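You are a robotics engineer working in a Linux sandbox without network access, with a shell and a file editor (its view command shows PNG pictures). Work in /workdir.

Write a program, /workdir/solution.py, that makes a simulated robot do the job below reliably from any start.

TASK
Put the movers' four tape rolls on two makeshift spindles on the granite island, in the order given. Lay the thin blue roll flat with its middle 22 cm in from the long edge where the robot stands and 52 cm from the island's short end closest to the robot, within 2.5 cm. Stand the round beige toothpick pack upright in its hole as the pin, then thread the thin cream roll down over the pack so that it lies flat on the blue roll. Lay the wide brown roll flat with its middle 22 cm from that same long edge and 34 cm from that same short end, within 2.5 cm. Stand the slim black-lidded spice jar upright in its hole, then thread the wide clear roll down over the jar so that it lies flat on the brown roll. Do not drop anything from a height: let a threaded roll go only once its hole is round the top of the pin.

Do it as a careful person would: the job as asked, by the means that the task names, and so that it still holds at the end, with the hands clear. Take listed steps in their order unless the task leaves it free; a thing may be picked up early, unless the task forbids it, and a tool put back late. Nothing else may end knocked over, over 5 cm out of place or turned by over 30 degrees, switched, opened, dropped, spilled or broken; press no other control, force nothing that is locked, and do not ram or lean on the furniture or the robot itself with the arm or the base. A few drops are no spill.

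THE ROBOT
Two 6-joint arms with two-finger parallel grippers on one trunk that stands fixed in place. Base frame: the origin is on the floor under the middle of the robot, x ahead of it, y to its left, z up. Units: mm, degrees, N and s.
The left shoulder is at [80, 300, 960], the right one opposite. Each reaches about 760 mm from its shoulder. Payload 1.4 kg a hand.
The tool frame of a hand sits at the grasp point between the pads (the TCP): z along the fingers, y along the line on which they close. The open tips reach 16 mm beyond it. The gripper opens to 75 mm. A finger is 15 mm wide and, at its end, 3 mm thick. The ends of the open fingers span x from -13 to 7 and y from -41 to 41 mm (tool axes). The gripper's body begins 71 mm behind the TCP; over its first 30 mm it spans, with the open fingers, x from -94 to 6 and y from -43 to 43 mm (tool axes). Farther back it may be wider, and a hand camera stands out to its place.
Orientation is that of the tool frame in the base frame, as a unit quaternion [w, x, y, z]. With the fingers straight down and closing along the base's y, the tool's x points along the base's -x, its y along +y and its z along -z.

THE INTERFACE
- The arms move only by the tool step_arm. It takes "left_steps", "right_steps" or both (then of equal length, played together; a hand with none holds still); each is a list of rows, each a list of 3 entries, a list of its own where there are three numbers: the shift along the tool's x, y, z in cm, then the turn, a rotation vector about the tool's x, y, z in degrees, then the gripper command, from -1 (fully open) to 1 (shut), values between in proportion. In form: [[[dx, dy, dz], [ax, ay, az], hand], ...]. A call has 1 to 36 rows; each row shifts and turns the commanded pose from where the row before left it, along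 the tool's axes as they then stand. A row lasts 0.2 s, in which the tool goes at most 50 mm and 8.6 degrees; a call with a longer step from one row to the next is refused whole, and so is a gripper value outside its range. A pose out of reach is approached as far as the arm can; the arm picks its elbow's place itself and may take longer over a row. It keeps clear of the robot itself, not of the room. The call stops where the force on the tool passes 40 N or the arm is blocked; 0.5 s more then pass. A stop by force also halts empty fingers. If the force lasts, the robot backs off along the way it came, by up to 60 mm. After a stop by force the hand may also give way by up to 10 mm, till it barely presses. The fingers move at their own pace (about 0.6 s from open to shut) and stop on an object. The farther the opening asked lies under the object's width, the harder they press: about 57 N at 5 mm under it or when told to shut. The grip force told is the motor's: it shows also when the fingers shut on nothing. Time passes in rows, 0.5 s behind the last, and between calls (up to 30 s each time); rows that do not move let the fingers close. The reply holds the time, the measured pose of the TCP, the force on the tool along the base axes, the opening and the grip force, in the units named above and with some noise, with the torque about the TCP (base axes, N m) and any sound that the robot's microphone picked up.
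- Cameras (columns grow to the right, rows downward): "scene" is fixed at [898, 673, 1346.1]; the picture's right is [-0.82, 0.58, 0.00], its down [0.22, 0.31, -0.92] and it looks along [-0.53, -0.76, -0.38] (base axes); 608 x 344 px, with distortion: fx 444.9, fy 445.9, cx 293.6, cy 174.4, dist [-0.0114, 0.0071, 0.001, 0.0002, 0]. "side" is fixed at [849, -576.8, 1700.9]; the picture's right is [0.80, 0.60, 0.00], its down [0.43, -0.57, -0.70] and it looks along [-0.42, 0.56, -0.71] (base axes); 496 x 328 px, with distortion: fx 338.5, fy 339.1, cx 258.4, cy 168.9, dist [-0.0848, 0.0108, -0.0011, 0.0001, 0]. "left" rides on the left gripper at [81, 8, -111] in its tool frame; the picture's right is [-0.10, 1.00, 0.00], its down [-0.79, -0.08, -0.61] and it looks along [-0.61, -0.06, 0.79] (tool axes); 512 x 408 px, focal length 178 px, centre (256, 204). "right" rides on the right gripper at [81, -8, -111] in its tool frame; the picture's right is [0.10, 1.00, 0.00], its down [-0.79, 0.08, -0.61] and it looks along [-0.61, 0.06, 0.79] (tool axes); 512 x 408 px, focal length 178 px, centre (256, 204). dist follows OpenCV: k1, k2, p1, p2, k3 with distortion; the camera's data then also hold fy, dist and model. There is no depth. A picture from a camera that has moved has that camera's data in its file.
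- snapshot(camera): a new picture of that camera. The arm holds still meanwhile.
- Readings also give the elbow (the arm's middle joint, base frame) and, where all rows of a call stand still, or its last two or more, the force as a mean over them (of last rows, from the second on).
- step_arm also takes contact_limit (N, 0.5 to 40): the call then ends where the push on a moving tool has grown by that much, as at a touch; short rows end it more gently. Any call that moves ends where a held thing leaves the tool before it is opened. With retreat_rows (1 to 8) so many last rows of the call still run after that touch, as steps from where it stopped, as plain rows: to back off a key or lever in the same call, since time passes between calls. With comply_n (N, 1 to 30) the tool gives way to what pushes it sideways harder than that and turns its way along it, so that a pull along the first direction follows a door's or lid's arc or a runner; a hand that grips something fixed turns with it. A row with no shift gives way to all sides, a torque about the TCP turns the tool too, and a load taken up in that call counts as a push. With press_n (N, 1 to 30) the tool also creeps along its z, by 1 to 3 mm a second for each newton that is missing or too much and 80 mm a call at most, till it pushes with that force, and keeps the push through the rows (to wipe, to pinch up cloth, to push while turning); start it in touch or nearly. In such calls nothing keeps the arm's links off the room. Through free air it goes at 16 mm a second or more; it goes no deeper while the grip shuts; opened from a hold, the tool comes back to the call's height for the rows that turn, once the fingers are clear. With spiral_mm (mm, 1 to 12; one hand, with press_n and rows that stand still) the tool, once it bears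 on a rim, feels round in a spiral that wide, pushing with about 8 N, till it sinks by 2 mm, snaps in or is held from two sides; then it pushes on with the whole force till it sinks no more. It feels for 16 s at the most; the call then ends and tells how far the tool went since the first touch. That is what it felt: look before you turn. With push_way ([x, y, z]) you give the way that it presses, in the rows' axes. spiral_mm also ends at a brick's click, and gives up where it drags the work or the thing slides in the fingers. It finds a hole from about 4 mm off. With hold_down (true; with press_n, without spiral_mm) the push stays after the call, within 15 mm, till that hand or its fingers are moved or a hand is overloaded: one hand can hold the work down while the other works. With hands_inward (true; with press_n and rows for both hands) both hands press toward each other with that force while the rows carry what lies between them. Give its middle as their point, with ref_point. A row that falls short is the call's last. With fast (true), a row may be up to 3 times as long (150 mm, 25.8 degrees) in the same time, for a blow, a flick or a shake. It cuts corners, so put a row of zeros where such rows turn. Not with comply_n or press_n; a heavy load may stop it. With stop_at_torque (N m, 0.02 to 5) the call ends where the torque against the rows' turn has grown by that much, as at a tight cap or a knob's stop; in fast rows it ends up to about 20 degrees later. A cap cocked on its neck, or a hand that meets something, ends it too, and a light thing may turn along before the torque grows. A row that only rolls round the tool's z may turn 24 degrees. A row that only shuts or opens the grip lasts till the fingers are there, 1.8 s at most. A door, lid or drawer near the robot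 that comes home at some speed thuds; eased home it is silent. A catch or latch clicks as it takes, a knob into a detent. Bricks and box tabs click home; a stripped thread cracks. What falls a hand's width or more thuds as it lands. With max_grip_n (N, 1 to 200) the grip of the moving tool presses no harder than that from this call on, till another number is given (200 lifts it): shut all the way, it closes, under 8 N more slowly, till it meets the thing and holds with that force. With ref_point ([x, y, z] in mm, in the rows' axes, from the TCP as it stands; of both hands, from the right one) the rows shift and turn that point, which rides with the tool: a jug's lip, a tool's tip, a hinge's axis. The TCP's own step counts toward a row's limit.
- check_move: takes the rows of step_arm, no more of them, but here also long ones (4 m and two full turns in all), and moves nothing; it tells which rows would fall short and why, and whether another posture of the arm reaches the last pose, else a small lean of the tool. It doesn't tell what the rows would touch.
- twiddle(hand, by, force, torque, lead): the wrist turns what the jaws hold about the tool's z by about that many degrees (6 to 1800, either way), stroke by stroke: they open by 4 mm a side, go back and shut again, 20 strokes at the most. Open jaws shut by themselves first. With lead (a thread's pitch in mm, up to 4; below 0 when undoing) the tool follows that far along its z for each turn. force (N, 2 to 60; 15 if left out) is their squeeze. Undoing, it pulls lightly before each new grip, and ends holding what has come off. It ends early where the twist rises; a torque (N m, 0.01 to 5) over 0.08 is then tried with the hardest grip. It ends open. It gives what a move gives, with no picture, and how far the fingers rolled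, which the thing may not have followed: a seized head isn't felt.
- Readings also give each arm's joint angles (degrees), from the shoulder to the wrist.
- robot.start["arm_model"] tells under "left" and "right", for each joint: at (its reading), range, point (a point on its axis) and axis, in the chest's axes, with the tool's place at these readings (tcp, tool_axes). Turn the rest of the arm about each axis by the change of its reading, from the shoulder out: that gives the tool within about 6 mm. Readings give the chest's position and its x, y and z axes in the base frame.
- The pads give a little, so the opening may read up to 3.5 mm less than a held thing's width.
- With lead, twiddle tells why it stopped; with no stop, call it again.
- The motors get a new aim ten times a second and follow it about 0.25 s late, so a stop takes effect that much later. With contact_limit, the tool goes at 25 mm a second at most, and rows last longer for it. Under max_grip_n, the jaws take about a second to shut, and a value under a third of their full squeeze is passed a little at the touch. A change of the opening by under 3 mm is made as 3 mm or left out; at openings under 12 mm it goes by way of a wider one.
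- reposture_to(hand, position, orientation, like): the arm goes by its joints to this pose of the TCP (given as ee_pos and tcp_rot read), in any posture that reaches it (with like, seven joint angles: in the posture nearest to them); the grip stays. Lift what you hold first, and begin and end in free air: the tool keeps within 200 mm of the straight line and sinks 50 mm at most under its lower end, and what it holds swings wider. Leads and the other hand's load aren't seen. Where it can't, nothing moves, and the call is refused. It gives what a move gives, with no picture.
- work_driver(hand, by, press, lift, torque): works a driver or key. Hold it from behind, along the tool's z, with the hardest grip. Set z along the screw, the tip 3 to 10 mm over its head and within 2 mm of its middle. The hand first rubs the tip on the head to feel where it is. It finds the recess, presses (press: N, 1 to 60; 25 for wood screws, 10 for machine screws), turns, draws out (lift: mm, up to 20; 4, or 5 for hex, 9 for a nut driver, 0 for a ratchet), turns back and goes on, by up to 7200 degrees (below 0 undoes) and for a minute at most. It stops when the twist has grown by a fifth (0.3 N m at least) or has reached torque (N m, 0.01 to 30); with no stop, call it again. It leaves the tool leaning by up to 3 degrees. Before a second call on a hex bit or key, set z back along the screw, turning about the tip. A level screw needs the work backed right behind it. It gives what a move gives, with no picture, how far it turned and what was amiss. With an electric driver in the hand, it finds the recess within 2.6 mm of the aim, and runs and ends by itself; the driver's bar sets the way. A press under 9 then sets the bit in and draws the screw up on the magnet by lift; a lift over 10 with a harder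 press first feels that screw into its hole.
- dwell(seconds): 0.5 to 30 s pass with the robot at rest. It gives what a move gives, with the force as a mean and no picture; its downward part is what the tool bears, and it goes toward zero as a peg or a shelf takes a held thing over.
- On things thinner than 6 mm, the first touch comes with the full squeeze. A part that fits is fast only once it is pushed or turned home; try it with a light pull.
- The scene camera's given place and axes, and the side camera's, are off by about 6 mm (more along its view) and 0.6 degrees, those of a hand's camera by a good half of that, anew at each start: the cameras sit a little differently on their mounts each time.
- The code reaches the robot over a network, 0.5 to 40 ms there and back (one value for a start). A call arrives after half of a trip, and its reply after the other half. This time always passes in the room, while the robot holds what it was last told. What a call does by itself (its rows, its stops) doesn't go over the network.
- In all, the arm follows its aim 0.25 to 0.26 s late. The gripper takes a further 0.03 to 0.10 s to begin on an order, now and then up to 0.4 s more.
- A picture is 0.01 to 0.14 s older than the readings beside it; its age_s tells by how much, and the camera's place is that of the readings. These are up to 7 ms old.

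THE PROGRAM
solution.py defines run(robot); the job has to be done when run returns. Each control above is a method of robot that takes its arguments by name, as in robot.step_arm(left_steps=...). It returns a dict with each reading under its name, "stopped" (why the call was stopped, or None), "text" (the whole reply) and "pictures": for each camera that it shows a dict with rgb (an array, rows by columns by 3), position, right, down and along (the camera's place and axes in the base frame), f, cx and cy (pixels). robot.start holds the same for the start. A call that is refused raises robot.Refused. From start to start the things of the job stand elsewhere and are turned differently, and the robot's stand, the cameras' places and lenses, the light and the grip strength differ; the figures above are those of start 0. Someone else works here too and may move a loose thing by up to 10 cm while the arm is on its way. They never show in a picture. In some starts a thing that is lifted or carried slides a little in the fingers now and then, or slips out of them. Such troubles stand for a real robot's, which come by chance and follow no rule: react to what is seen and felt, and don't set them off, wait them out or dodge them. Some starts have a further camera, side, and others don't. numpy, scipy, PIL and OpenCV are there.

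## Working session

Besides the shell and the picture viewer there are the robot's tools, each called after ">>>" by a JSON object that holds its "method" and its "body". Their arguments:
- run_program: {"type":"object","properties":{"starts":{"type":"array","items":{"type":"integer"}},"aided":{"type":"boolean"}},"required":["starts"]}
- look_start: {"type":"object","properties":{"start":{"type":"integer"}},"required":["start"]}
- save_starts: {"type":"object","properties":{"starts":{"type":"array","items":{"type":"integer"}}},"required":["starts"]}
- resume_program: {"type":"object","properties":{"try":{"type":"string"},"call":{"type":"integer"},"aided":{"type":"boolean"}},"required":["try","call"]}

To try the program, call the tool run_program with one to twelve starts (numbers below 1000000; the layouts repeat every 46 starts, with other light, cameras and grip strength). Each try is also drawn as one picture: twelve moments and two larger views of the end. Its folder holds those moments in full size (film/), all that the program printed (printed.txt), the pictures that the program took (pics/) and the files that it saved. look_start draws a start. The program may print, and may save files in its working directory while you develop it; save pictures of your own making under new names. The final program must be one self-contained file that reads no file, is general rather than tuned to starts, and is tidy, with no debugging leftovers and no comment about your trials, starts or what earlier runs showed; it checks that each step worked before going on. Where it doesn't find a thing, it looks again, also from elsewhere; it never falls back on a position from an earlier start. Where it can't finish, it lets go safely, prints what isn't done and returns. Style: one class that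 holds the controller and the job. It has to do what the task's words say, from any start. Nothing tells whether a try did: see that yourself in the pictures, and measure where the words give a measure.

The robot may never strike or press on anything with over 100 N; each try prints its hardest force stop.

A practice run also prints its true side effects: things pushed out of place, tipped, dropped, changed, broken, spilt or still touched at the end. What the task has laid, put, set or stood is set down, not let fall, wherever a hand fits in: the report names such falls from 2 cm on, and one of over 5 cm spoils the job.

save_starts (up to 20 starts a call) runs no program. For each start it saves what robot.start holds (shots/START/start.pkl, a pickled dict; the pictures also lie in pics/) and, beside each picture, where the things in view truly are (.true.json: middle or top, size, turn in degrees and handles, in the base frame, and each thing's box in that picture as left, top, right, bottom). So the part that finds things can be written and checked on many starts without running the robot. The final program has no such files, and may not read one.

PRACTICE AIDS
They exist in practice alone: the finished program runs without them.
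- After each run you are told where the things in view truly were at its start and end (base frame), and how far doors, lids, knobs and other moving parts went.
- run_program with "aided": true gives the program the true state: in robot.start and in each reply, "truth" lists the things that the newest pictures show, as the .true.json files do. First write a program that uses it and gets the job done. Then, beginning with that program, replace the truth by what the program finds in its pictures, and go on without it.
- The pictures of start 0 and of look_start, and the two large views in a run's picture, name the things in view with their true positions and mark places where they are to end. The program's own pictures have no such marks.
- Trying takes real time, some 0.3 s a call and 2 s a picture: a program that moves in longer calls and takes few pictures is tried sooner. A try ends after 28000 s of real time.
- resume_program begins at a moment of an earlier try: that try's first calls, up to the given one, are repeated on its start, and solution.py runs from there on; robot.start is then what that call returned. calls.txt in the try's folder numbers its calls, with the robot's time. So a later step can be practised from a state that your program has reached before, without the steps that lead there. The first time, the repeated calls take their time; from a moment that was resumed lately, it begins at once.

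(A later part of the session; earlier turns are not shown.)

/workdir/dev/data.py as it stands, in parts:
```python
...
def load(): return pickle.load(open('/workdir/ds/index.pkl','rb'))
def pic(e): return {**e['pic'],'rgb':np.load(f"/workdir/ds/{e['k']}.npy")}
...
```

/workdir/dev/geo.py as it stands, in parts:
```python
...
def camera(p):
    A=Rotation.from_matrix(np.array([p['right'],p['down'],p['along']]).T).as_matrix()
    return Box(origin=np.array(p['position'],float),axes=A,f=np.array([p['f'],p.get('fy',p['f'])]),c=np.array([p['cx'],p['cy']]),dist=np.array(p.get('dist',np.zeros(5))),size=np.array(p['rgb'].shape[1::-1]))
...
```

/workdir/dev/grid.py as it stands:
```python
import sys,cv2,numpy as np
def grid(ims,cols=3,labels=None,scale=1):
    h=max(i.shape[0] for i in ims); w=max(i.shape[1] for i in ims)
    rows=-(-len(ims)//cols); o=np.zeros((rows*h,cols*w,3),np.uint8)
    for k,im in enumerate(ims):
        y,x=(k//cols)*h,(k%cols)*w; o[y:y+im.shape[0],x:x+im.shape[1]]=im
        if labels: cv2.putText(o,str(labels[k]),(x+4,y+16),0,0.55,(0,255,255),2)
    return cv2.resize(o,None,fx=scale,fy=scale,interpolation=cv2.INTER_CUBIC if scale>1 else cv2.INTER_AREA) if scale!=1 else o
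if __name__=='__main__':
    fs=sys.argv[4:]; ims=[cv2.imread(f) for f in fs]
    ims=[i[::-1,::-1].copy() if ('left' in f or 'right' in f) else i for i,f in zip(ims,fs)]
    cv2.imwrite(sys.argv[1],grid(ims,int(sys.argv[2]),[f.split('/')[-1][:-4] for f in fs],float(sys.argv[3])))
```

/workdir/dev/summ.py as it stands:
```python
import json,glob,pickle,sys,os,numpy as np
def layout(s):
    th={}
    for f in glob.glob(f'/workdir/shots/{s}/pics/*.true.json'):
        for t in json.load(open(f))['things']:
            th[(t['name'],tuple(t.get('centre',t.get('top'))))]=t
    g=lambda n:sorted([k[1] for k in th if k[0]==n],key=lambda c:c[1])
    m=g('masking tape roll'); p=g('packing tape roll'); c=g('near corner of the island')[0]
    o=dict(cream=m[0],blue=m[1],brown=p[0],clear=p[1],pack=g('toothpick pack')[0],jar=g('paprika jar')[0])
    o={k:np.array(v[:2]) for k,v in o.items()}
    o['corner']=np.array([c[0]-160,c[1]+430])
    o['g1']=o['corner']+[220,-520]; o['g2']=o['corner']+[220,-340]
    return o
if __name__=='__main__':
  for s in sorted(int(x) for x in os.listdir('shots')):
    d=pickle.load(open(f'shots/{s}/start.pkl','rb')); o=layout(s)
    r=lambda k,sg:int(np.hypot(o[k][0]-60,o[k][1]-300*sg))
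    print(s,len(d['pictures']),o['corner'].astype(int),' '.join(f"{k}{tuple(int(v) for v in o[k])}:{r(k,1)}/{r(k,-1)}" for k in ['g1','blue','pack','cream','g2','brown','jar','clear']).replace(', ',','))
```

```bash
cd /workdir/dev; cat geo.py; cat label.py; cat data.py; cat kin.py
```

```text
import numpy as np, cv2
from types import SimpleNamespace as Box
from scipy.spatial.transform import Rotation
from scipy.ndimage import map_coordinates
TOP=914.; UP=np.array([0,0,1.])
def turn(v): return Rotation.from_rotvec(v,degrees=True).as_matrix()
def quat(q): return Rotation.from_quat([q[1],q[2],q[3],q[0]]).as_matrix()
def unit(v): return v/np.linalg.norm(v,axis=-1,keepdims=True)
# solids: outer radius, hole, z0, z1 ; rings: radius, z
MODEL={
 'blue':Box(solids=[(50,38,0,24)],rings=[(50,0),(50,24),(41,24),(38,24),(41,0),(38,0)]),
 'brown':Box(solids=[(54,38,0,48)],rings=[(54,0),(54,48),(41,48),(38,48),(41,0),(38,0)]),
 'pack':Box(solids=[(29.5,0,0,66)],rings=[(29.5,0),(29.5,66)]),
 'jar':Box(solids=[(22,0,0,76),(19.5,0,86,100)],rings=[(22,0),(22,12),(22,72),(19.5,86),(19.5,100)])}
MODEL['cream']=MODEL['blue']; MODEL['clear']=MODEL['brown']
def camera(p):
    A=Rotation.from_matrix(np.array([p['right'],p['down'],p['along']]).T).as_matrix()
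    return Box(origin=np.array(p['position'],float),axes=A,f=np.array([p['f'],p.get('fy',p['f'])]),c=np.array([p['cx'],p['cy']]),dist=np.array(p.get('dist',np.zeros(5))),size=np.array(p['rgb'].shape[1::-1]))
def moved(cam,pivot,d):
    R=turn(d[3:]); return Box(**{**vars(cam),'origin':pivot+d[:3]+R@(cam.origin-pivot),'axes':R@cam.axes})
def project(cam,X):
    Y=(X-cam.origin)@cam.axes; z=np.maximum(Y[...,2:],1e-3); n=np.clip(Y[...,:2]/z,-3,3)
    if cam.dist.any():
        k1,k2,p1,p2,k3=cam.dist; x,y=n[...,0],n[...,1]; r=np.minimum(x*x+y*y,1.5); g=1+r*(k1+r*(k2+r*k3))
        n=np.stack([x*g+2*p1*x*y+p2*(r+2*x*x),y*g+p1*(r+2*y*y)+2*p2*x*y],-1)
    return np.where(Y[...,2:]>5,n*cam.f+cam.c,-999.)
def hidden(eye,X,solids):
    d=X-eye; out=np.zeros(len(X),bool); a=(d[:,:2]**2).sum(1)+1e-9; b=d[:,:2]@eye[:2]; c=eye[:2]@eye[:2]
    dz=np.where(abs(d[:,2])<1e-6,1e-6,d[:,2])
    def span(r):
        q=np.sqrt(np.maximum(b*b-a*(c-r*r),0)); return (-b-q)/a,(-b+q)/a
    for R,h,z0,z1 in solids:
        t=np.sort(np.stack([(z0+.3-eye[2])/dz,(z1-.3-eye[2])/dz]),0); o0,o1=span(R-.3)
        lo=np.maximum(np.maximum(t[0],o0),0); hi=np.minimum(np.minimum(t[1],o1),1); hit=hi>lo
        if h:
            i0,i1=span(h+.3); hit&=(lo<i0)|(hi>i1)
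        out|=hit
    return out
def contour(name,T,cam,spacing=4):
    m=MODEL[name]; eye=(cam.origin-T[:3,3])@T[:3,:3]; px=cam.f[0]/max(np.linalg.norm(eye),40); P=[];D=[];K=[]
    a0=np.arctan2(eye[1],eye[0]); dist=np.hypot(eye[0],eye[1])
    for k,(r,z) in enumerate(m.rings):
        n=int(np.clip(2*np.pi*r*px/spacing,20,72)); a=a0+(np.arange(n)+.5)*2*np.pi/n
        P.append(np.c_[r*np.cos(a),r*np.sin(a),np.full(n,z)]); D.append(np.c_[-np.sin(a),np.cos(a),0*a]); K+=[k]*n
    for k,(r,_,z0,z1) in enumerate(m.solids):
        if dist>r*1.05:
            n=int(np.clip((z1-z0)*px/spacing,2,20)); z=z0+(z1-z0)*(np.arange(n)+.5)/n
            for s in (1,-1):
                a=a0+s*np.arccos(r/dist); P.append(np.c_[np.full(n,r*np.cos(a)),np.full(n,r*np.sin(a)),z]); D.append(np.tile([0,0,1.*s],(n,1))); K+=[10+k]*n
    P,D,K=np.vstack(P),np.vstack(D),np.array(K)
    return P@T[:3,:3].T+T[:3,3],D@T[:3,:3].T,K
def visible(cam,X,poses):
    ok=np.ones(len(X),bool)
    for n,T in poses.items():
        ok&=~hidden((cam.origin-T[:3,3])@T[:3,:3],(X-T[:3,3])@T[:3,:3],MODEL[n].solids)
    uv=project(cam,X); return ok&(uv>3).all(1)&(uv<cam.size-4).all(1)
def logcol(rgb):
    g=np.log(rgb.astype(np.float32)+12); r,gr,b=g[...,0],g[...,1],g[...,2]
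    return np.dstack([(r+2*gr+b)/4,r-gr,gr-b])
def edges(F):
    F=cv2.GaussianBlur(F,(0,0),.7)*np.float32([1,3,2]); gx=cv2.Sobel(F,-1,1,0)/8; gy=cv2.Sobel(F,-1,0,1)/8
    xx,yy,xy=(gx*gx).sum(2),(gy*gy).sum(2),(gx*gy).sum(2); out=[]
    for a in np.arange(8)*np.pi/8:
        c,s=np.float32(np.cos(a)),np.float32(np.sin(a)); n=xx*c*c+yy*s*s+2*xy*c*s
        e=np.maximum(np.sqrt(np.maximum(n,0))-1.0*np.sqrt(np.maximum(xx+yy-n,0)),0); out.append(e/(e+.06))
    return np.array(out)
def frame(p,R=np.eye(3)):
    T=np.eye(4); T[:3,:3]=R; T[:3,3]=p; return T
def gripmask(cam,rgb,T,w):
    m=np.zeros(rgb.shape[:2],np.uint8)
    for s in (1,-1):
        P=np.array([(x,s*(w/2+y),z) for x,y,z in [(9,-3,20),(9,6,20),(-14,-3,20),(-14,6,20),(10,-3,-75),(10,33,-75),(10,31,-50),(-70,-3,-75),(-70,33,-75)]])
        cv2.fillConvexPoly(m,cv2.convexHull(project(cam,P@T[:3,:3].T+T[:3,3]).astype(np.int32)),1)
    f=rgb.astype(np.int16); dark=(f.max(2)<95)&(f.max(2)-f.min(2)<22)
    m&=dark; m[285:,130:390]=1
    return cv2.dilate(cv2.morphologyEx(m,cv2.MORPH_OPEN,np.ones((2,2),np.uint8)),np.ones((5,5),np.uint8))>0
from geo import *; from data import load,pic,SH; import pickle,sys
from multiprocessing import Pool
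cv2.setNumThreads(1)
def label(e):
    p=pic(e); cam0=camera(p); hand=e['cam'] in('left','right'); rng=np.random.default_rng(0)
    F=logcol(p['rgb']); E=edges(F); st=e['state']
    if hand:
        T=frame(st[e['cam']+'_ee_pos'],quat(st[e['cam']+'_tcp_rot'])); pivot=T[:3,3]; mask=gripmask(cam0,p['rgb'],T,st[e['cam']+'_grip_width']); sig=np.array([4,4,5,3,3,2.5])
    else: pivot=cam0.origin; mask=np.zeros(F.shape[:2],bool); sig=np.array([5,5,5,.5,.5,.5])
    E[:,mask]=.25
    poses={n:frame(c) for n,c in e['where'].items()}; use=[n for n in poses if e['tilt'][n]==0 and n!=e['held']]
    def pts(cam,d):
        X,D,K,N=[],[],[],[]
        for n in use:
            x,t,k=contour(n,poses[n],cam); ok=visible(cam,x,poses)&~((k==5)|((k==2)&(n in('brown','clear'))))
            X.append(x[ok]);D.append(t[ok]);K.append(k[ok]);N+=[n]*ok.sum()
        X,D,K=np.vstack(X),np.vstack(D),np.concatenate(K); uv=project(cam,X); t=project(cam,X+D*.1)-uv; t=unit(t+1e-9); nrm=np.c_[t[:,1],-t[:,0]]
        J=np.stack([(project(moved(cam0,pivot,d+.01*np.eye(6)[i]),X)-uv)*100 for i in range(6)],-1)
        return X,K,np.array(N),uv,nrm,J
    d=np.zeros(6); C=np.diag(sig**2)*1.5
    for it,bl in enumerate((4,4,3,3,2,2,1.5,1,1)):
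        X,K,N,uv,nrm,J=pts(moved(cam0,pivot,d),d)
        if len(X)<40: return None
        M=np.array([cv2.GaussianBlur(x,(0,0),bl) for x in E]); ch=np.round(np.arctan2(nrm[:,1],nrm[:,0])/np.pi*8).astype(int)%8
        S=rng.multivariate_normal(np.zeros(6),C,1500); q=uv+np.einsum('nik,sk->sni',J,S)
        q=np.clip(np.round(q),0,cam0.size-1).astype(int); sc=M[ch,q[...,1],q[...,0]].mean(1)-.002*(((d+S)/sig)**2).sum(1)
        top=S[np.argsort(-sc)[:40]]; d=d+top.mean(0); C=np.cov(top.T)*1.5+np.diag(sig**2)*1e-4
    G=F*np.float32([1,3,2])
    for W in (4,3,2,2,2):
        X,K,N,uv,nrm,J=pts(moved(cam0,pivot,d),d)
        if len(X)<40: return None
        s=np.arange(-W-1,W+1.01,.5); tg=np.c_[-nrm[:,1],nrm[:,0]]
        q=uv[:,None,None]+s[None,:,None,None]*nrm[:,None,None]+np.array([-1.5,0,1.5])[None,None,:,None]*tg[:,None,None]
        pr=cv2.remap(G,q.reshape(len(X),-1,2).astype(np.float32),None,cv2.INTER_LINEAR).reshape(len(X),len(s),3,3).mean(2)
        g=np.linalg.norm(pr[:,4:]-pr[:,:-4],axis=2)/2; ss=s[2:-2]; k=np.clip((g*np.exp(-.5*(ss/W)**2)).argmax(1),1,len(ss)-2); i=np.arange(len(X))
        a,b,c=g[i,k-1],g[i,k],g[i,k+1]; r=ss[k]+.5*np.clip(.5*(a-c)/np.minimum(a-2*b+c,-1e-6),-1,1)
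        ui=np.round(uv).astype(int); w=b/(b+.05)*(b>=np.maximum(a,c))*~mask[ui[:,1],ui[:,0]]
        A=np.einsum('ni,nik->nk',nrm,J); x=np.zeros(6)
        for _ in range(4):
            ww=w/(1+((r-A@x)/.7)**2)**2*.5
            H=A.T@(A*ww[:,None])+np.diag(1/sig**2); x=np.linalg.solve(H,A.T@(ww*r)-d/sig**2)
        d=d+x
    res=r-A@x
    return dict(d=d,pivot=pivot,sd=np.sqrt(np.diag(np.linalg.inv(H))),fit=float(np.mean((abs(res)<.8)&(w>.3))),res=res,K=K,N=N,w=w,nrm=nrm,uv=uv)
if __name__=='__main__':
    D=load()
    with Pool(2) as P: L=P.map(label,D,8)
    pickle.dump(L,open('../ds/labels.pkl','wb'))
import pickle,glob,numpy as np,os
from summ import layout
SH={'blue':(50,38,24),'cream':(50,38,24),'brown':(54,38,48),'clear':(54,38,48),'pack':(30,0,66),'jar':(22,0,100)}
NAMES={'masking tape roll':['cream','blue'],'packing tape roll':['brown','clear'],'toothpick pack':['pack'],'paprika jar':['jar']}
def build():
    out=[]
    for s in range(34):
        d=pickle.load(open(f'/workdir/shots/{s}/start.pkl','rb')); o=layout(s)
        for c,p in d['pictures'].items():
            out.append(dict(run=f's{s}',start=s,i=0,tag='start',cam=c,pic=p,where={k:np.append(o[k],914.) for k in SH},tilt={k:0 for k in SH},corner=o['corner'],held=None,state={k:v for k,v in d.items() if k!='pictures'}))
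    for f in sorted(glob.glob('/workdir/runs/00[67]_*/log.pkl')):
        log=pickle.load(open(f,'rb')); run=f.split('/')[-2]; s=int(run.split('start')[1]); o=layout(s)
        for i,d in enumerate(log[1:],1):
            if not d['pictures']: continue
            w=log[i+1]['where'] if i+1<len(log) else d['where']
            tl={k:0 for k in SH}
            for t in d['truth']:
                for k in NAMES.get(t['name'],[]):
                    if np.allclose(w[k]+[0,0,SH[k][2]/2],t['centre']): tl[k]=t['tilt']
            for c,p in d['pictures'].items():
                held=[v[0] for h,v in d['held'].items() if v]
                out.append(dict(run=run,start=s,i=i,tag=d['tag'],cam=c,pic=p,where=w,tilt=tl,corner=o['corner'],held=held[0] if held else None,state={k:v for k,v in d.items() if k not in('pictures',)}))
    os.makedirs('/workdir/ds',exist_ok=True)
    for k,e in enumerate(out):
        np.save(f'/workdir/ds/{k}.npy',e['pic']['rgb']); e['pic']={a:b for a,b in e['pic'].items() if a!='rgb'}; e['k']=k
    pickle.dump(out,open('/workdir/ds/index.pkl','wb')); print(len(out))
def load(): return pickle.load(open('/workdir/ds/index.pkl','rb'))
def pic(e): return {**e['pic'],'rgb':np.load(f"/workdir/ds/{e['k']}.npy")}
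if __name__=='__main__': build()
import numpy as np, pickle, time
from scipy.spatial.transform import Rotation as Rot
def quat_R(q): return Rot.from_quat([q[1],q[2],q[3],q[0]]).as_matrix()
def tool_R(heading,tilt):
    return Rot.from_euler('ZY',[heading,180-tilt],degrees=True).as_matrix()
class Dev:
    def __init__(s,robot):
        s.r=robot; s.last=robot.start; s.log=[]
        s.cmd={h:(np.array(s.last[h+'_ee_pos']),quat_R(s.last[h+'_tcp_rot'])) for h in ('left','right')}
        s.grip={'left':-1,'right':-1}
        s.keep('start',robot.start)
    def keep(s,tag,rep):
        d={k:v for k,v in rep.items() if k!='pictures'}
        d['pictures']={c:dict(p) for c,p in rep.get('pictures',{}).items()}
        d['tag']=tag; d['cmd']=dict(s.cmd); s.log.append(d)
    def save(s):
        pickle.dump(s.log,open('log.pkl','wb'))
    def rows(s,h,p,R,step=40,turn=7.5):
        p0,R0=s.cmd[h]; rv=Rot.from_matrix(R0.T@R).as_rotvec()
        n=max(1,int(np.ceil(max(np.linalg.norm(p-p0)/step,np.degrees(np.linalg.norm(rv))/turn))))
        rows=[]
        for i in range(n):
            Ri=R0@Rot.from_rotvec(rv*i/n).as_matrix()
            rows.append([(Ri.T@(p-p0)/n/10).tolist(),np.degrees(rv/n).tolist(),s.grip[h]])
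        return rows
    def move(s,h,p,R,grip=None,tag='move',step=40,**kw):
        p=np.array(p,float)
        if grip is not None: s.grip[h]=grip
        rows=s.rows(h,p,R,step)
        for i in range(0,len(rows),36):
            t=time.time(); s.last=s.r.step_arm(**{h+'_steps':rows[i:i+36]},**kw)
        s.cmd[h]=(p,R); s.keep(tag,s.last)
        e=np.array(s.last[h+'_ee_pos'])-p; a=Rot.from_matrix(quat_R(s.last[h+'_tcp_rot'])@R.T).as_rotvec(degrees=True)
        print(tag,h,p.round(),'err',e.round(1),a.round(1),'F',s.last[h+'_ft_force'],'q',s.last[h+'_joint angles'],'w',s.last[h+'_grip_width'],s.last['stopped'],'t',s.last['clock'],list(s.last.get('pictures',{})),round(time.time()-t,1))
        return s.last
    def snap(s,c,tag='snap'):
        r=s.r.snapshot(camera=c); s.keep(tag,r); return r

def rot(axis,deg): return Rot.from_rotvec(np.asarray(axis,float)*np.radians(deg)).as_matrix()
class Arm:
    def __init__(s,m,chest=np.array([0,0,960.])):
        s.at=np.array(m['at']); s.range=np.array(m['range']); s.P=np.array(m['point'])+chest
        s.A=np.array(m['axis']); n=np.linalg.norm(s.A,axis=1); s.A[n>0]/=n[n>0,None]
        s.tcp=np.array(m['tcp'])+chest; s.R0=Rot.from_matrix(np.array(m['tool_axes']).T).as_matrix()
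        s.u=np.cross(s.A[1],[0,0,1.]); s.h0=np.degrees(np.arctan2(s.u[1],s.u[0]))
        C=s.P[6]+s.A[6]*((s.P[5]-s.P[6])@s.A[6])
        s.c=s.R0.T@(C-s.tcp)
        pl=lambda p: complex((p-s.P[0])@s.u,p[2])
        s.sh=pl(s.P[1]); s.links=np.diff([pl(s.P[1]),pl(s.P[3]),pl(s.P[4]),pl(C)])
    def fk(s,q,frames=False):
        R=np.eye(3); t=np.zeros(3); F=[]
        for i in (0,1,3,4,5,6):
            F.append((R@s.P[i]+t,R@s.A[i]))
            Ri=rot(s.A[i],q[i]-s.at[i]); t=t+R@(s.P[i]-Ri@s.P[i]); R=R@Ri
        return (R@s.tcp+t,R@s.R0,F) if frames else (R@s.tcp+t,R@s.R0)
    def ik(s,p,R):
        C=p+R@s.c; d=C-s.P[0]; h=np.arctan2(d[1],d[0]); u=np.array([np.cos(h),np.sin(h),0])
        z=R[:,2]; e=complex(z@u,z[2]); e/=abs(e)
        L=abs(s.links); w=complex(d@u,C[2])-e*L[2]-s.sh; D=abs(w)
        slack=L[0]+L[1]-D; D=min(D,L[0]+L[1]-1e-6)
        a=np.angle(w)+np.arccos(np.clip((L[0]**2+D*D-L[1]**2)/(2*L[0]*D),-1,1))
        b=np.angle(w/abs(w)*D-L[0]*np.exp(1j*a))
        turn=-np.degrees(np.angle(np.exp(1j*np.array([a,b,np.angle(e)]))/s.links))
        q=s.at.copy(); q[0]+=(np.degrees(h)-s.h0)*s.A[0][2]
        q[1]+=turn[0]; q[3]+=turn[1]-turn[0]; q[4]+=turn[2]-turn[1]
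        M=(rot(s.A[0],q[0]-s.at[0])@rot(s.A[1],turn[2])).T@R@s.R0.T
        v=M@s.A[6]; d6=np.degrees(np.arctan2(np.cross(s.A[6],v)@s.A[5],s.A[6]@v))
        d7=Rot.from_matrix(rot(s.A[5],d6).T@M).as_rotvec(degrees=True)@s.A[6]
        q[5]+=d6; q[6]=(q[6]+d7+180)%360-180
        J=[0,1,3,4,5,6]
        return q,slack,np.min(np.minimum(q-s.range[:,0],s.range[:,1]-q)[J])
```

```bash
cd /workdir/dev; cat showlog.py t4.py t5.py summ.py mont.py; python showlog.py 2>&1 | tail -1; ls ../runs; cat ../shots/3/pics/000_scene.true.json | head -c 3000
```

```text
import sys,pickle,cv2,numpy as np
from grid import grid
log=pickle.load(open(f'/workdir/runs/{sys.argv[1]}/log.pkl','rb')); pats=sys.argv[4].split(',')
ims=[];lab=[]
for i,d in enumerate(log):
    for c,p in d['pictures'].items():
        if any(x in d['tag']+' '+c for x in pats) and (c in('left','right') or 'scene' in sys.argv[4]):
            im=p['rgb'][:,:,::-1]; ims.append(im[::-1,::-1][90:,60:-60].copy() if c in('left','right') else im.copy()); lab.append(f"{i} {d['tag']}")
cv2.imwrite('/workdir/view/a.png',grid(ims,int(sys.argv[2]),lab,float(sys.argv[3])))
from data import *; import sys
D=load(); L=pickle.load(open('../ds/labels.pkl','rb')); np.set_printoptions(precision=1,suppress=True,linewidth=200)
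for e,l in zip(D,L):
    if l and e['run'] in sys.argv[1:] and e['cam'] in('left','right') and any(k in e['tag'] for k in('survey','far','near','aligned','done')):
        print(f"{e['cam'][0]} {e['tag']:14s}",l['d'],l['sd'][[2,4]],round(l['fit'],2))
from data import *; from geo import *; from grid import grid
D=load(); L=pickle.load(open('../ds/labels.pkl','rb')); ims=[];lab=[]
for run,tag in [('007_start21','cream near'),('007_start27','brown near'),('007_start27','pack at'),('007_start27','jar at'),('007_start8','pack far'),('007_start8','jar near'),('007_start33','clear near'),('007_start16','blue near')]:
    e,l=[(e,l) for e,l in zip(D,L) if e['run']==run and e['tag']==tag][0]; n=tag.split()[0]
    p=pic(e); cam=moved(camera(p),l['pivot'],l['d']); X,_,K=contour(n,frame(e['where'][n]),cam); X=X[visible(cam,X,{n:frame(e['where'][n])})]
    uv=project(cam,X); c=((uv.max(0)+uv.min(0))/2).astype(int); r=int((uv.max(0)-uv.min(0)).max()/2+8); s=450/(2*r)
    M=np.array([[-s,0,225+s*c[0]],[0,-s,225+s*c[1]]]); im=cv2.warpAffine(p['rgb'][:,:,::-1],M,(450,450),flags=cv2.INTER_CUBIC)
    for q in uv@M[:,:2].T+M[:,2]: cv2.circle(im,tuple(np.round(q).astype(int)),1,(0,255,0),-1)
    ims.append(im); lab.append(tag)
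cv2.imwrite('../view/a.png',grid(ims,4,lab))
import json,glob,pickle,sys,os,numpy as np
def layout(s):
    th={}
    for f in glob.glob(f'/workdir/shots/{s}/pics/*.true.json'):
        for t in json.load(open(f))['things']:
            th[(t['name'],tuple(t.get('centre',t.get('top'))))]=t
    g=lambda n:sorted([k[1] for k in th if k[0]==n],key=lambda c:c[1])
    m=g('masking tape roll'); p=g('packing tape roll'); c=g('near corner of the island')[0]
    o=dict(cream=m[0],blue=m[1],brown=p[0],clear=p[1],pack=g('toothpick pack')[0],jar=g('paprika jar')[0])
    o={k:np.array(v[:2]) for k,v in o.items()}
    o['corner']=np.array([c[0]-160,c[1]+430])
    o['g1']=o['corner']+[220,-520]; o['g2']=o['corner']+[220,-340]
    return o
if __name__=='__main__':
  for s in sorted(int(x) for x in os.listdir('shots')):
    d=pickle.load(open(f'shots/{s}/start.pkl','rb')); o=layout(s)
    r=lambda k,sg:int(np.hypot(o[k][0]-60,o[k][1]-300*sg))
    print(s,len(d['pictures']),o['corner'].astype(int),' '.join(f"{k}{tuple(int(v) for v in o[k])}:{r(k,1)}/{r(k,-1)}" for k in ['g1','blue','pack','cream','g2','brown','jar','clear']).replace(', ',','))
import pickle,sys,cv2,numpy as np
cam=sys.argv[1]; ss=[int(x) for x in sys.argv[3:]]
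ims=[]
for s in ss:
    d=pickle.load(open(f'shots/{s}/start.pkl','rb'))
    if cam not in d['pictures']: continue
    im=d['pictures'][cam]['rgb'][:,:,::-1].copy()
    c=np.zeros((410,620,3),np.uint8); h,w=im.shape[:2]; c[:min(h,410),:min(w,620)]=im[:410,:620]
    cv2.putText(c,str(s),(5,20),0,0.7,(0,255,255),2); ims.append(c)
while len(ims)%3: ims.append(ims[0]*0)
cv2.imwrite(sys.argv[2],np.vstack([np.hstack(ims[i:i+3]) for i in range(0,len(ims),3)]))
IndexError: list index out of range
002_start4
004_start0
005_start1
006_start0
006_start4
007_start12
007_start16
007_start21
007_start27
007_start3
007_start33
007_start6
007_start8
{"time_s": 0.0, "things": [{"name": "masking tape roll", "centre": [409.0, -261.0, 926.0], "size": [100.0, 100.0, 24.0], "yaw": -2.0, "tilt": 0, "foot_top_z": [914.0, 938.0], "box": [235, 205, 282, 240]}, {"name": "near corner of the island", "top": [490.0, -150.0, 914.0], "size": [600.0, 220.0], "yaw": -90.0}, {"name": "toothpick pack", "centre": [650.0, -244.0, 947.0], "size": [60.0, 60.0, 66.0], "yaw": -90.0, "tilt": 0, "foot_top_z": [914.0, 980.0], "box": [357, 206, 393, 254]}, {"name": "masking tape roll", "centre": [448.0, -385.0, 926.0], "size": [100.0, 100.0, 24.0], "yaw": 78.0, "tilt": 0, "foot_top_z": [914.0, 938.0], "box": [224, 241, 279, 286]}, {"name": "packing tape roll", "centre": [516.0, 31.0, 938.0], "size": [108.0, 108.0, 48.0], "yaw": -117.0, "tilt": 0, "foot_top_z": [914.0, 962.0], "box": [318, 150, 359, 183]}, {"name": "paprika jar", "centre": [685.0, 56.0, 964.0], "size": [44.0, 44.0, 100.0], "yaw": -96.0, "tilt": 0, "foot_top_z": [914.0, 1014.0], "box": [394, 141, 415, 182]}, {"name": "packing tape roll", "centre": [570.0, 186.0, 938.0], "size": [108.0, 108.0, 48.0], "yaw": -90.0, "tilt": 0, "foot_top_z": [914.0, 962.0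], "box": [349, 133, 386, 161]}]}
```

View /workdir/start0/pics/000_side.png

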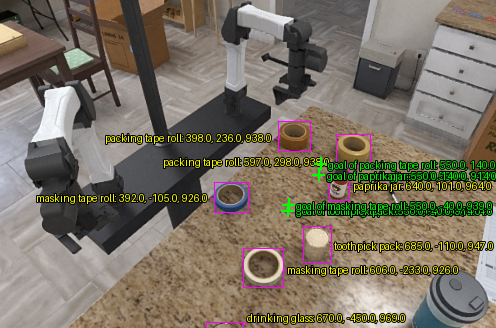

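```bash
cd /workdir/dev; python showlog.py 007_start27 4 1.0 survey,far,near,aligned; python t4.py 007_start27 007_start8
```

```text
r survey         [-0.2  4.3  0.4 -1.2  4.2  0.7] [2.1 0.3] 0.36
l survey         [-0.9 -4.9  0.1 -1.   3.3 -1.9] [2.2 0.3] 0.33
r blue far       [ 4.2 -2.3 -6.8 -3.4  2.8 -0.6] [0.4 0.2] 0.47
r blue near      [ 4.6 -1.9 -8.1 -3.4  2.5 -0.7] [0.2 0.1] 0.4
r blue aligned   [ 1.2 -0.8 -9.9 -3.5  3.2 -0.7] [0.6 0.4] 0.49
r blue done      [ 6.6  2.4 -1.2 -3.   1.  -0.6] [0.2 0.2] 0.51
r pack far       [  5.9   1.7 -12.8  -2.9   2.9  -0.8] [0.2 0.2] 0.52
r pack near      [  3.6   0.2 -11.4  -3.2   2.7  -1.2] [0.3 0.2] 0.42
r pack aligned   [  6.4  -2.5 -12.   -3.4   2.9  -1.2] [0.3 0.3] 0.48
r pack done      [  7.5   0.3 -11.6  -3.3   2.5  -1.7] [0.3 0.2] 0.43
r cream far      [ 0.3  2.8 -8.7 -2.   3.2 -1.4] [0.6 0.3] 0.56
r cream near     [ 2.3  0.7 -9.9 -1.8  3.2 -1.2] [0.3 0.3] 0.54
r cream aligned  [  0.7  -3.1 -10.6  -3.6   2.4  -0.8] [0.6 0.3] 0.5
r cream done     [ 1.9 -2.  -8.2 -3.4  2.9 -0.6] [0.6 0.2] 0.54
l brown far      [ 0.3  0.4 -3.8  1.3  4.6 -1.5] [0.9 0.2] 0.49
l brown near     [ 2.   1.4 -8.1  1.1  4.4 -1.8] [0.4 0.2] 0.43
l brown aligned  [ 1.6  4.1 -3.  -0.9  7.6 -0.4] [0.4 0.4] 0.27
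l brown done     [11.   3.4  9.5  1.4  0.8 -1.7] [0.4 0.3] 0.39
l jar far        [  6.   -0.  -16.5   2.4   3.5  -0.9] [0.2 0.2] 0.45
l jar near       [  0.6   1.3 -12.   -0.3  -4.5  -0.2] [0.2 0.2] 0.26
l jar aligned    [  4.9   5.1 -16.8   3.7   2.7  -1.2] [0.3 0.3] 0.44
l jar done       [  3.2   2.5 -15.5   3.9   3.    0.2] [0.6 0.4] 0.49
l clear far      [ 1.6 -5.2 -8.7  0.7  5.3 -0.6] [0.8 0.4] 0.52
l clear near     [  0.9  -1.8 -13.1   0.3   3.8   0.2] [0.4 0.3] 0.64
l clear aligned  [ -2.7   5.2 -12.8   3.6   3.1  -0.8] [1.  0.5] 0.48
l clear done     [  2.3   5.6 -11.    3.    4.5  -1.2] [0.5 0.3] 0.47
r survey         [-1.3  0.7 -0.6  0.9  1.   0.7] [1.6 0.3] 0.52
l survey         [-3.6  1.8  2.4  0.2  0.5  2.6] [1.5 0.2] 0.47
r blue far       [-1.1 -5.8 -3.3 -1.2  1.6  1. ] [0.7 0.2] 0.44
r blue near      [-2.1 -4.4 -4.7 -1.3  1.6  1.1] [0.4 0.2] 0.36
r blue aligned   [ 1.9 -7.9 -7.5 -1.1  1.5  0.9] [0.4 0.2] 0.51
r blue done      [ 1.6 -6.2 -3.8 -1.2  1.9  1. ] [0.3 0.2] 0.51
r pack far       [-0.2 -2.3 -7.5 -1.2  1.5  0.7] [0.2 0.2] 0.5
r pack near      [ 0.7 -2.  -8.3 -1.2  1.8  0.9] [0.1 0.1] 0.48
r pack aligned   [ 0.3 -5.5 -7.5 -1.6  1.4  0.6] [0.4 0.3] 0.43
r pack done      [ 1.4 -4.3 -6.2 -1.5  1.7  0.9] [0.4 0.2] 0.49
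r cream far      [-1.6 -1.5 -4.9 -0.5  1.6  0.9] [0.4 0.2] 0.51
r cream near     [-1.4 -0.7 -5.4 -0.6  1.6  0.3] [0.2 0.3] 0.55
r cream aligned  [ 0.3 -6.3 -4.8 -1.6  1.6  0.7] [0.5 0.2] 0.47
r cream done     [-2.5 -3.4 -4.6 -1.6  1.7  0.6] [0.6 0.3] 0.5
l brown far      [-3.3  3.8  4.9  0.4 -0.3  2.9] [0.9 0.3] 0.46
l brown near     [-2.6  3.6  5.   0.5 -0.1  2.8] [0.4 0.2] 0.43
l brown aligned  [-0.7  1.2  3.4  0.8 -0.5  3. ] [0.3 0.3] 0.51
l brown done     [-1.6  3.1  4.4  0.4 -0.7  2.7] [0.4 0.3] 0.49
l jar far        [-5.2 -1.1  4.1 -0.9 -0.1  2.6] [0.5 0.3] 0.65
l jar near       [-5.4 -0.9  4.  -1.4 -0.6  2.5] [0.2 0.2] 0.56
l jar aligned    [-4.6  2.8  3.5 -0.8 -0.1  2.4] [0.3 0.3] 0.49
l jar done       [-3.3  1.1  4.3 -0.9  0.6  2.2] [0.5 0.3] 0.42
l clear far      [-3.1 -0.1  5.7 -0.5 -0.   2.6] [0.5 0.3] 0.53
l clear near     [-4.  -0.8  5.1 -0.5 -0.7  3.6] [0.2 0.3] 0.56
l clear aligned  [-2.   2.1  3.1  0.4  0.4  3.1] [0.8 0.5] 0.5
l clear done     [-3.9 -0.4  5.6  0.5 -0.   3.1] [0.5 0.3] 0.56
```

View /workdir/view/a.png

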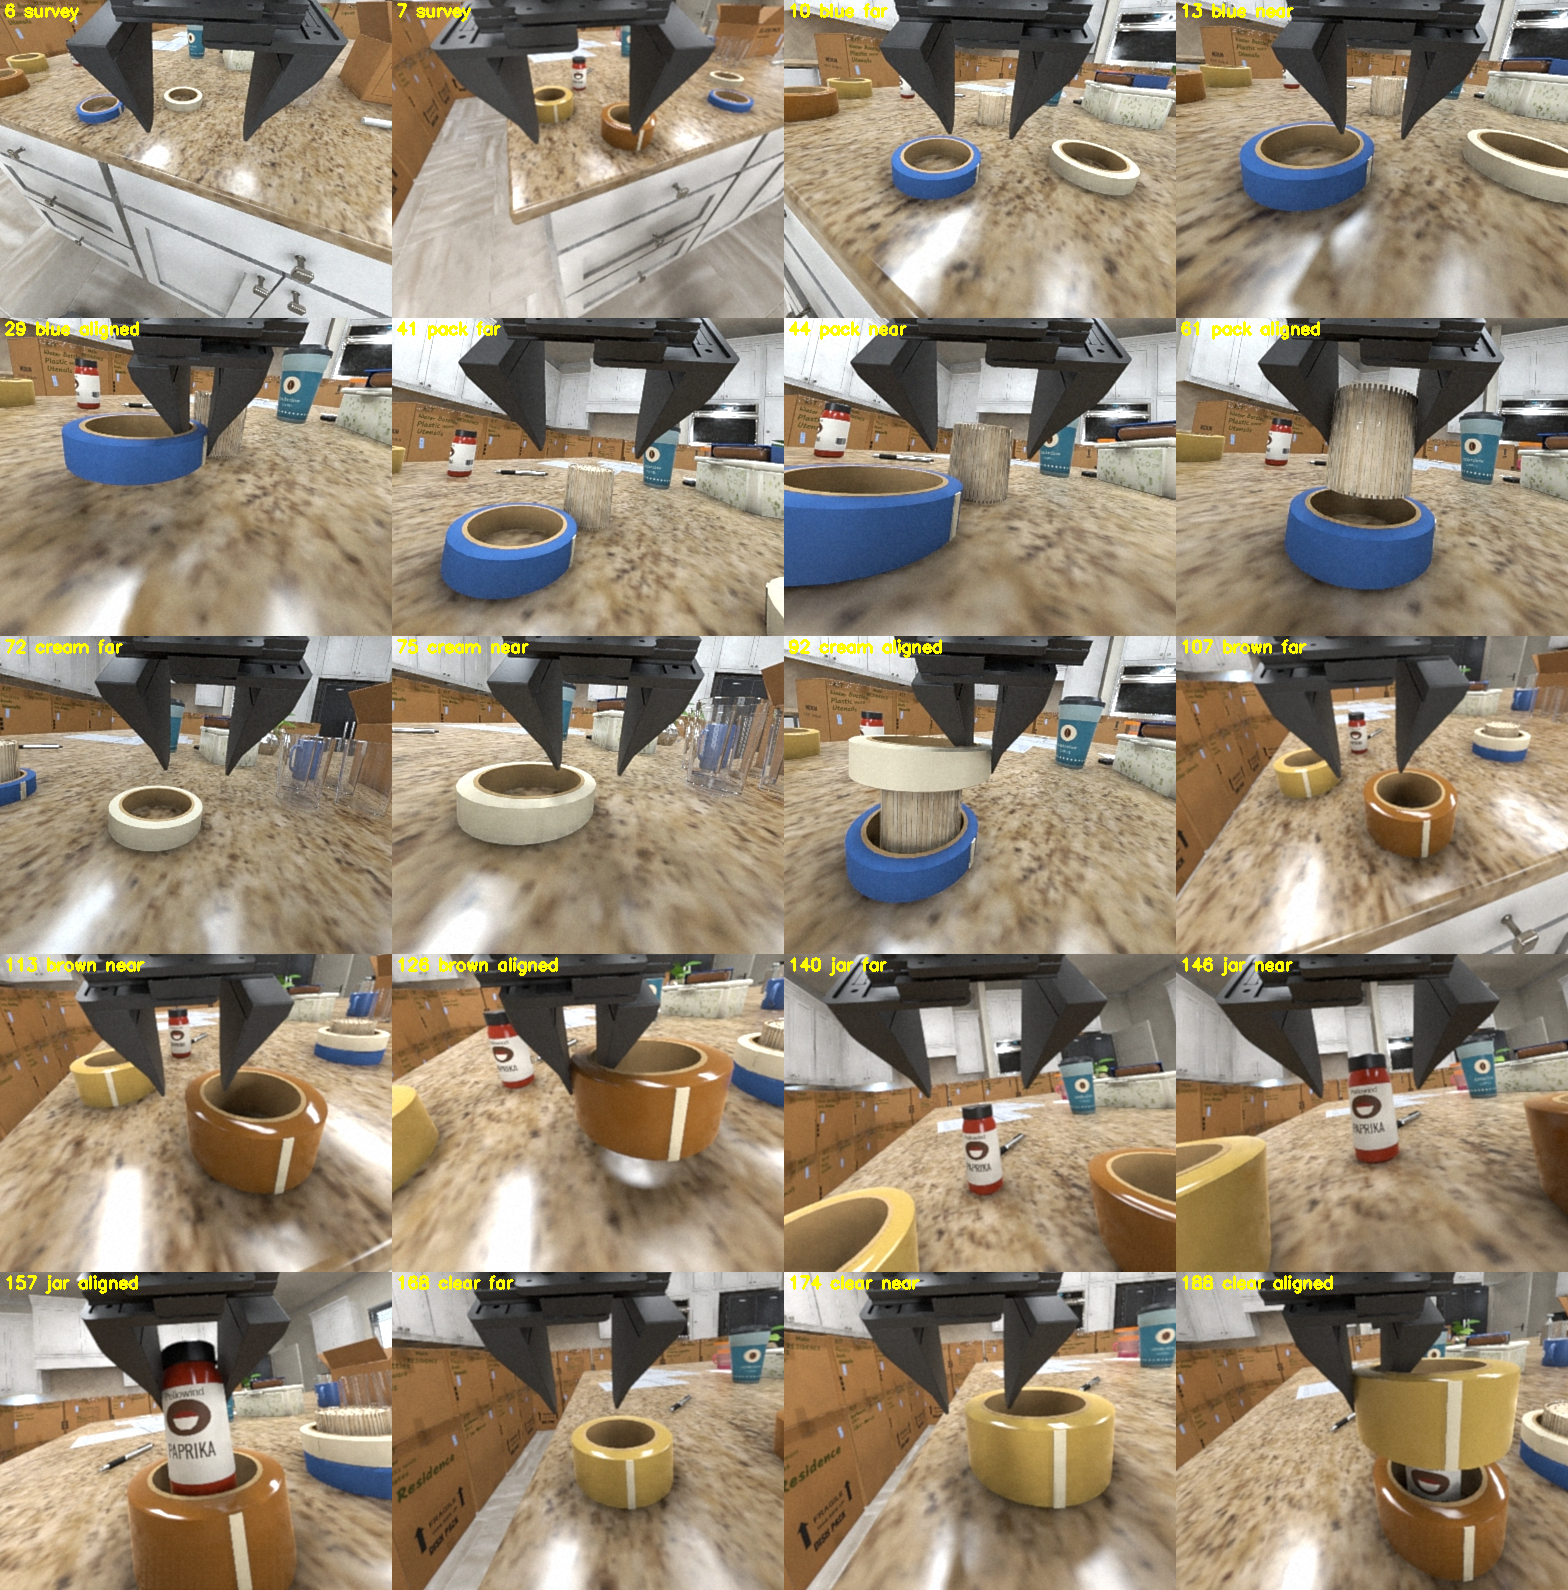

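```bash
cd /workdir/dev; cat > t6.py <<'EOF'
from data import *; from geo import *; from kin import Arm
import sys
D=load(); L=pickle.load(open('../ds/labels.pkl','rb')); np.set_printoptions(precision=1,suppress=True,linewidth=200)
runs=sorted({e['run'] for e in D if e['run'][0]=='0'})
allr={}
for run in runs:
  s=int(run.split('start')[1]); st=pickle.load(open(f'../shots/{s}/start.pkl','rb'))
  for h in('left','right'):
    arm=Arm(st['arm_model'][h],np.array(st['chest position']))
    rows=[]
    for e,l in zip(D,L):
        if l and e['run']==run and e['cam']==h and l['fit']>.42 and any(k in e['tag'] for k in('survey','far','near','aligned','done','over','lifted')):
            p,R,F=arm.fk(np.array(e['state'][h+'_joint angles']),True)
            J=np.array([np.r_[np.cross(a,p-o)*np.pi/180,a] for o,a in F]).T
            cam=camera(pic(e))
            C=np.zeros((6,6)); C[:3,:3]=R; C[3:,3:]=R
            for i in range(3): C[:3,3+i]=np.cross(R[:,i],p-cam.origin)*np.pi/180
            tau=np.array([np.cross(p-60*R[:,2]-o,[0,0,-1])@a for o,a in F])/400
            rows.append((J,C,J*tau,l['d'],np.maximum(l['sd'],[.7,.7,.7,.25,.25,.25]),e['tag']))
    if len(rows)<6: continue
    out=[]
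    for name,use,sg in (('const',None,None),('joint',(0,1),np.r_[[1.5]*6,2,2,2,.4,.4,.4]),('joint+g',(0,1,2),np.r_[[1.5]*6,2,2,2,.4,.4,.4,[1.]*6])):
        if use is None: A=[np.eye(6) for r in rows]; sg=np.full(6,30.)
        else: A=[np.hstack([r[i] for i in use]) for r in rows]
        A=np.vstack(A); b=np.concatenate([r[3] for r in rows]); w0=1/np.concatenate([r[4] for r in rows]); w=w0
        for _ in range(5):
            x=np.linalg.solve(A.T@(A*w[:,None]**2)+np.diag(1/sg**2),A.T@(b*w**2)); res=b-A@x; w=w0/np.sqrt(1+(res*w0/2)**2)
        allr.setdefault(name,[]).append(res.reshape(-1,6))
    print(run,h[0],len(rows),x[:6],x[6:12],x[12:])
for k,v in allr.items():
    v=np.vstack(v); print(k,np.round(1.48*np.median(abs(v),0),2).tolist(),np.percentile(abs(v),95,axis=0))
EOF
python t6.py
```

```text
006_start0 l 14 [-0.9 -1.1  1.8 -0.6 -2.  -0.6] [ 2.1  0.3 -3.3  0.2 -0.6  0. ] [ 0.   0.1 -0.6  0.3  0.   0. ]
006_start0 r 11 [ 0.1 -1.1  1.  -0.5  0.6 -0.6] [ 0.8  3.1 -1.3  0.1 -0.2 -0.3] [ 0.   0.6 -1.1  0.3  0.   0. ]
006_start4 l 16 [-0.7 -1.2  0.9 -0.4 -1.3  1. ] [ 2.5 -0.9 -1.8  0.1 -0.4  0. ] [ 0.   0.8 -0.6  0.4  0.3 -0. ]
006_start4 r 19 [ 0.5 -1.4  1.1  0.4  1.1 -1. ] [ 3.4  1.3 -4.  -0.1 -0.6 -0.2] [ 0.   1.  -0.5 -0.   0.2  0. ]
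007_start12 l 12 [-0.5 -0.5  0.4  1.1 -0.6  2.3] [-1.6  1.6 -0.2 -0.1  0.1 -0.3] [ 0.   0.7 -0.6  0.2 -0.  -0. ]
007_start12 r 17 [ 0.1 -1.6  1.5 -0.8 -0.  -1.4] [ 1.2 -1.1 -3.1  0.5 -0.2 -0. ] [ 0.   0.9 -1.   0.6 -0.2 -0. ]
007_start16 l 10 [-0.3 -1.6  0.8  0.  -1.1 -0.8] [ 0.6 -1.5 -2.7  0.  -0.1  0.2] [ 0.   1.  -0.2  0.1 -0.   0. ]
007_start16 r 14 [-0.8  1.5 -2.7  3.6 -3.4  1.1] [-3.  -3.3  2.5  0.2  0.2  0.4] [ 0.  -0.   1.8 -0.5 -0.1  0. ]
007_start21 l 20 [ 1.2  1.8 -2.9  2.7  3.1 -4.8] [-2.3 -0.8  1.8 -0.1  0.2  0.4] [ 0.  -0.3  1.9  0.2  0.   0. ]
007_start21 r 11 [ 0.4 -2.7  1.7 -2.6  0.2  1. ] [ 3.   0.1 -2.4  0.2 -0.7  0. ] [ 0.   1.  -0.2 -0.  -0.1  0. ]
007_start27 l 12 [-0.5  3.4 -3.9  4.2  0.1 -2.2] [-3.9 -2.5  2.1 -0.  -0.   0.4] [ 0.  -0.8  1.2  0.2 -0.4  0. ]
007_start27 r 16 [ 0.4  2.  -3.6  2.8  2.2 -0.6] [-4.4  1.   4.   0.3  0.9 -0.1] [ 0.  -0.4  1.8  1.5  0.  -0. ]
007_start3 l 10 [-0.2  0.3 -0.5  1.   0.6  1.7] [-2.1 -2.9 -0.6 -0.   0.4  0.1] [ 0.   0.8 -0.7  0.2 -0.   0. ]
007_start3 r 25 [ 0.3 -0.4 -0.7  1.1  1.1  2. ] [-2.5  1.3 -0.5 -0.3  0.2  0.1] [ 0.   0.5  0.8  0.9 -0.1  0. ]
007_start33 l 6 [ 0.1 -1.1  0.1  0.7  0.5  2.3] [-0.7 -1.1 -3.8  0.  -0.2 -0.1] [0.  0.3 1.1 1.  0.  0. ]
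007_start33 r 13 [ 0.3 -1.4  1.8 -1.1  0.2  2.1] [ 3.8  0.2 -5.4 -0.  -0.7  0.1] [ 0.   0.6 -0.9 -0.5  0.1  0. ]
007_start6 l 14 [ 1.3  0.6 -0.2  0.7  3.5 -3.9] [ 0.4 -3.2  1.2 -0.3 -0.   0.6] [ 0.  -0.1 -0.5  0.9 -0.1 -0. ]
007_start6 r 12 [ 0.2 -0.4 -0.1  1.  -0.3  2.7] [-0.8 -0.9 -0.9  0.2  0.   0.3] [ 0.   0.4 -0.3  0.8  0.   0. ]
007_start8 l 18 [ 0.4 -1.1  1.5 -0.4  1.9  2.4] [-0.9  0.7 -4.   0.  -0.3 -0.2] [ 0.   0.6 -1.1  1.1  0.1 -0. ]
007_start8 r 18 [-0.6  0.2 -1.2  1.8 -0.7 -1.2] [-1.7  0.1  1.6  0.1  0.1 -0.1] [ 0.   0.3  0.8  0.1  0.  -0. ]
const [1.66, 1.93, 1.8, 0.41, 0.52, 0.4] [4.3 4.6 4.2 1.6 1.6 1.5]
joint [1.15, 1.58, 1.52, 0.26, 0.43, 0.34] [4.  3.9 3.2 0.7 1.  1.1]
joint+g [1.1, 1.65, 1.0, 0.26, 0.42, 0.34] [4.1 3.9 3.  0.7 1.  1.1]
```

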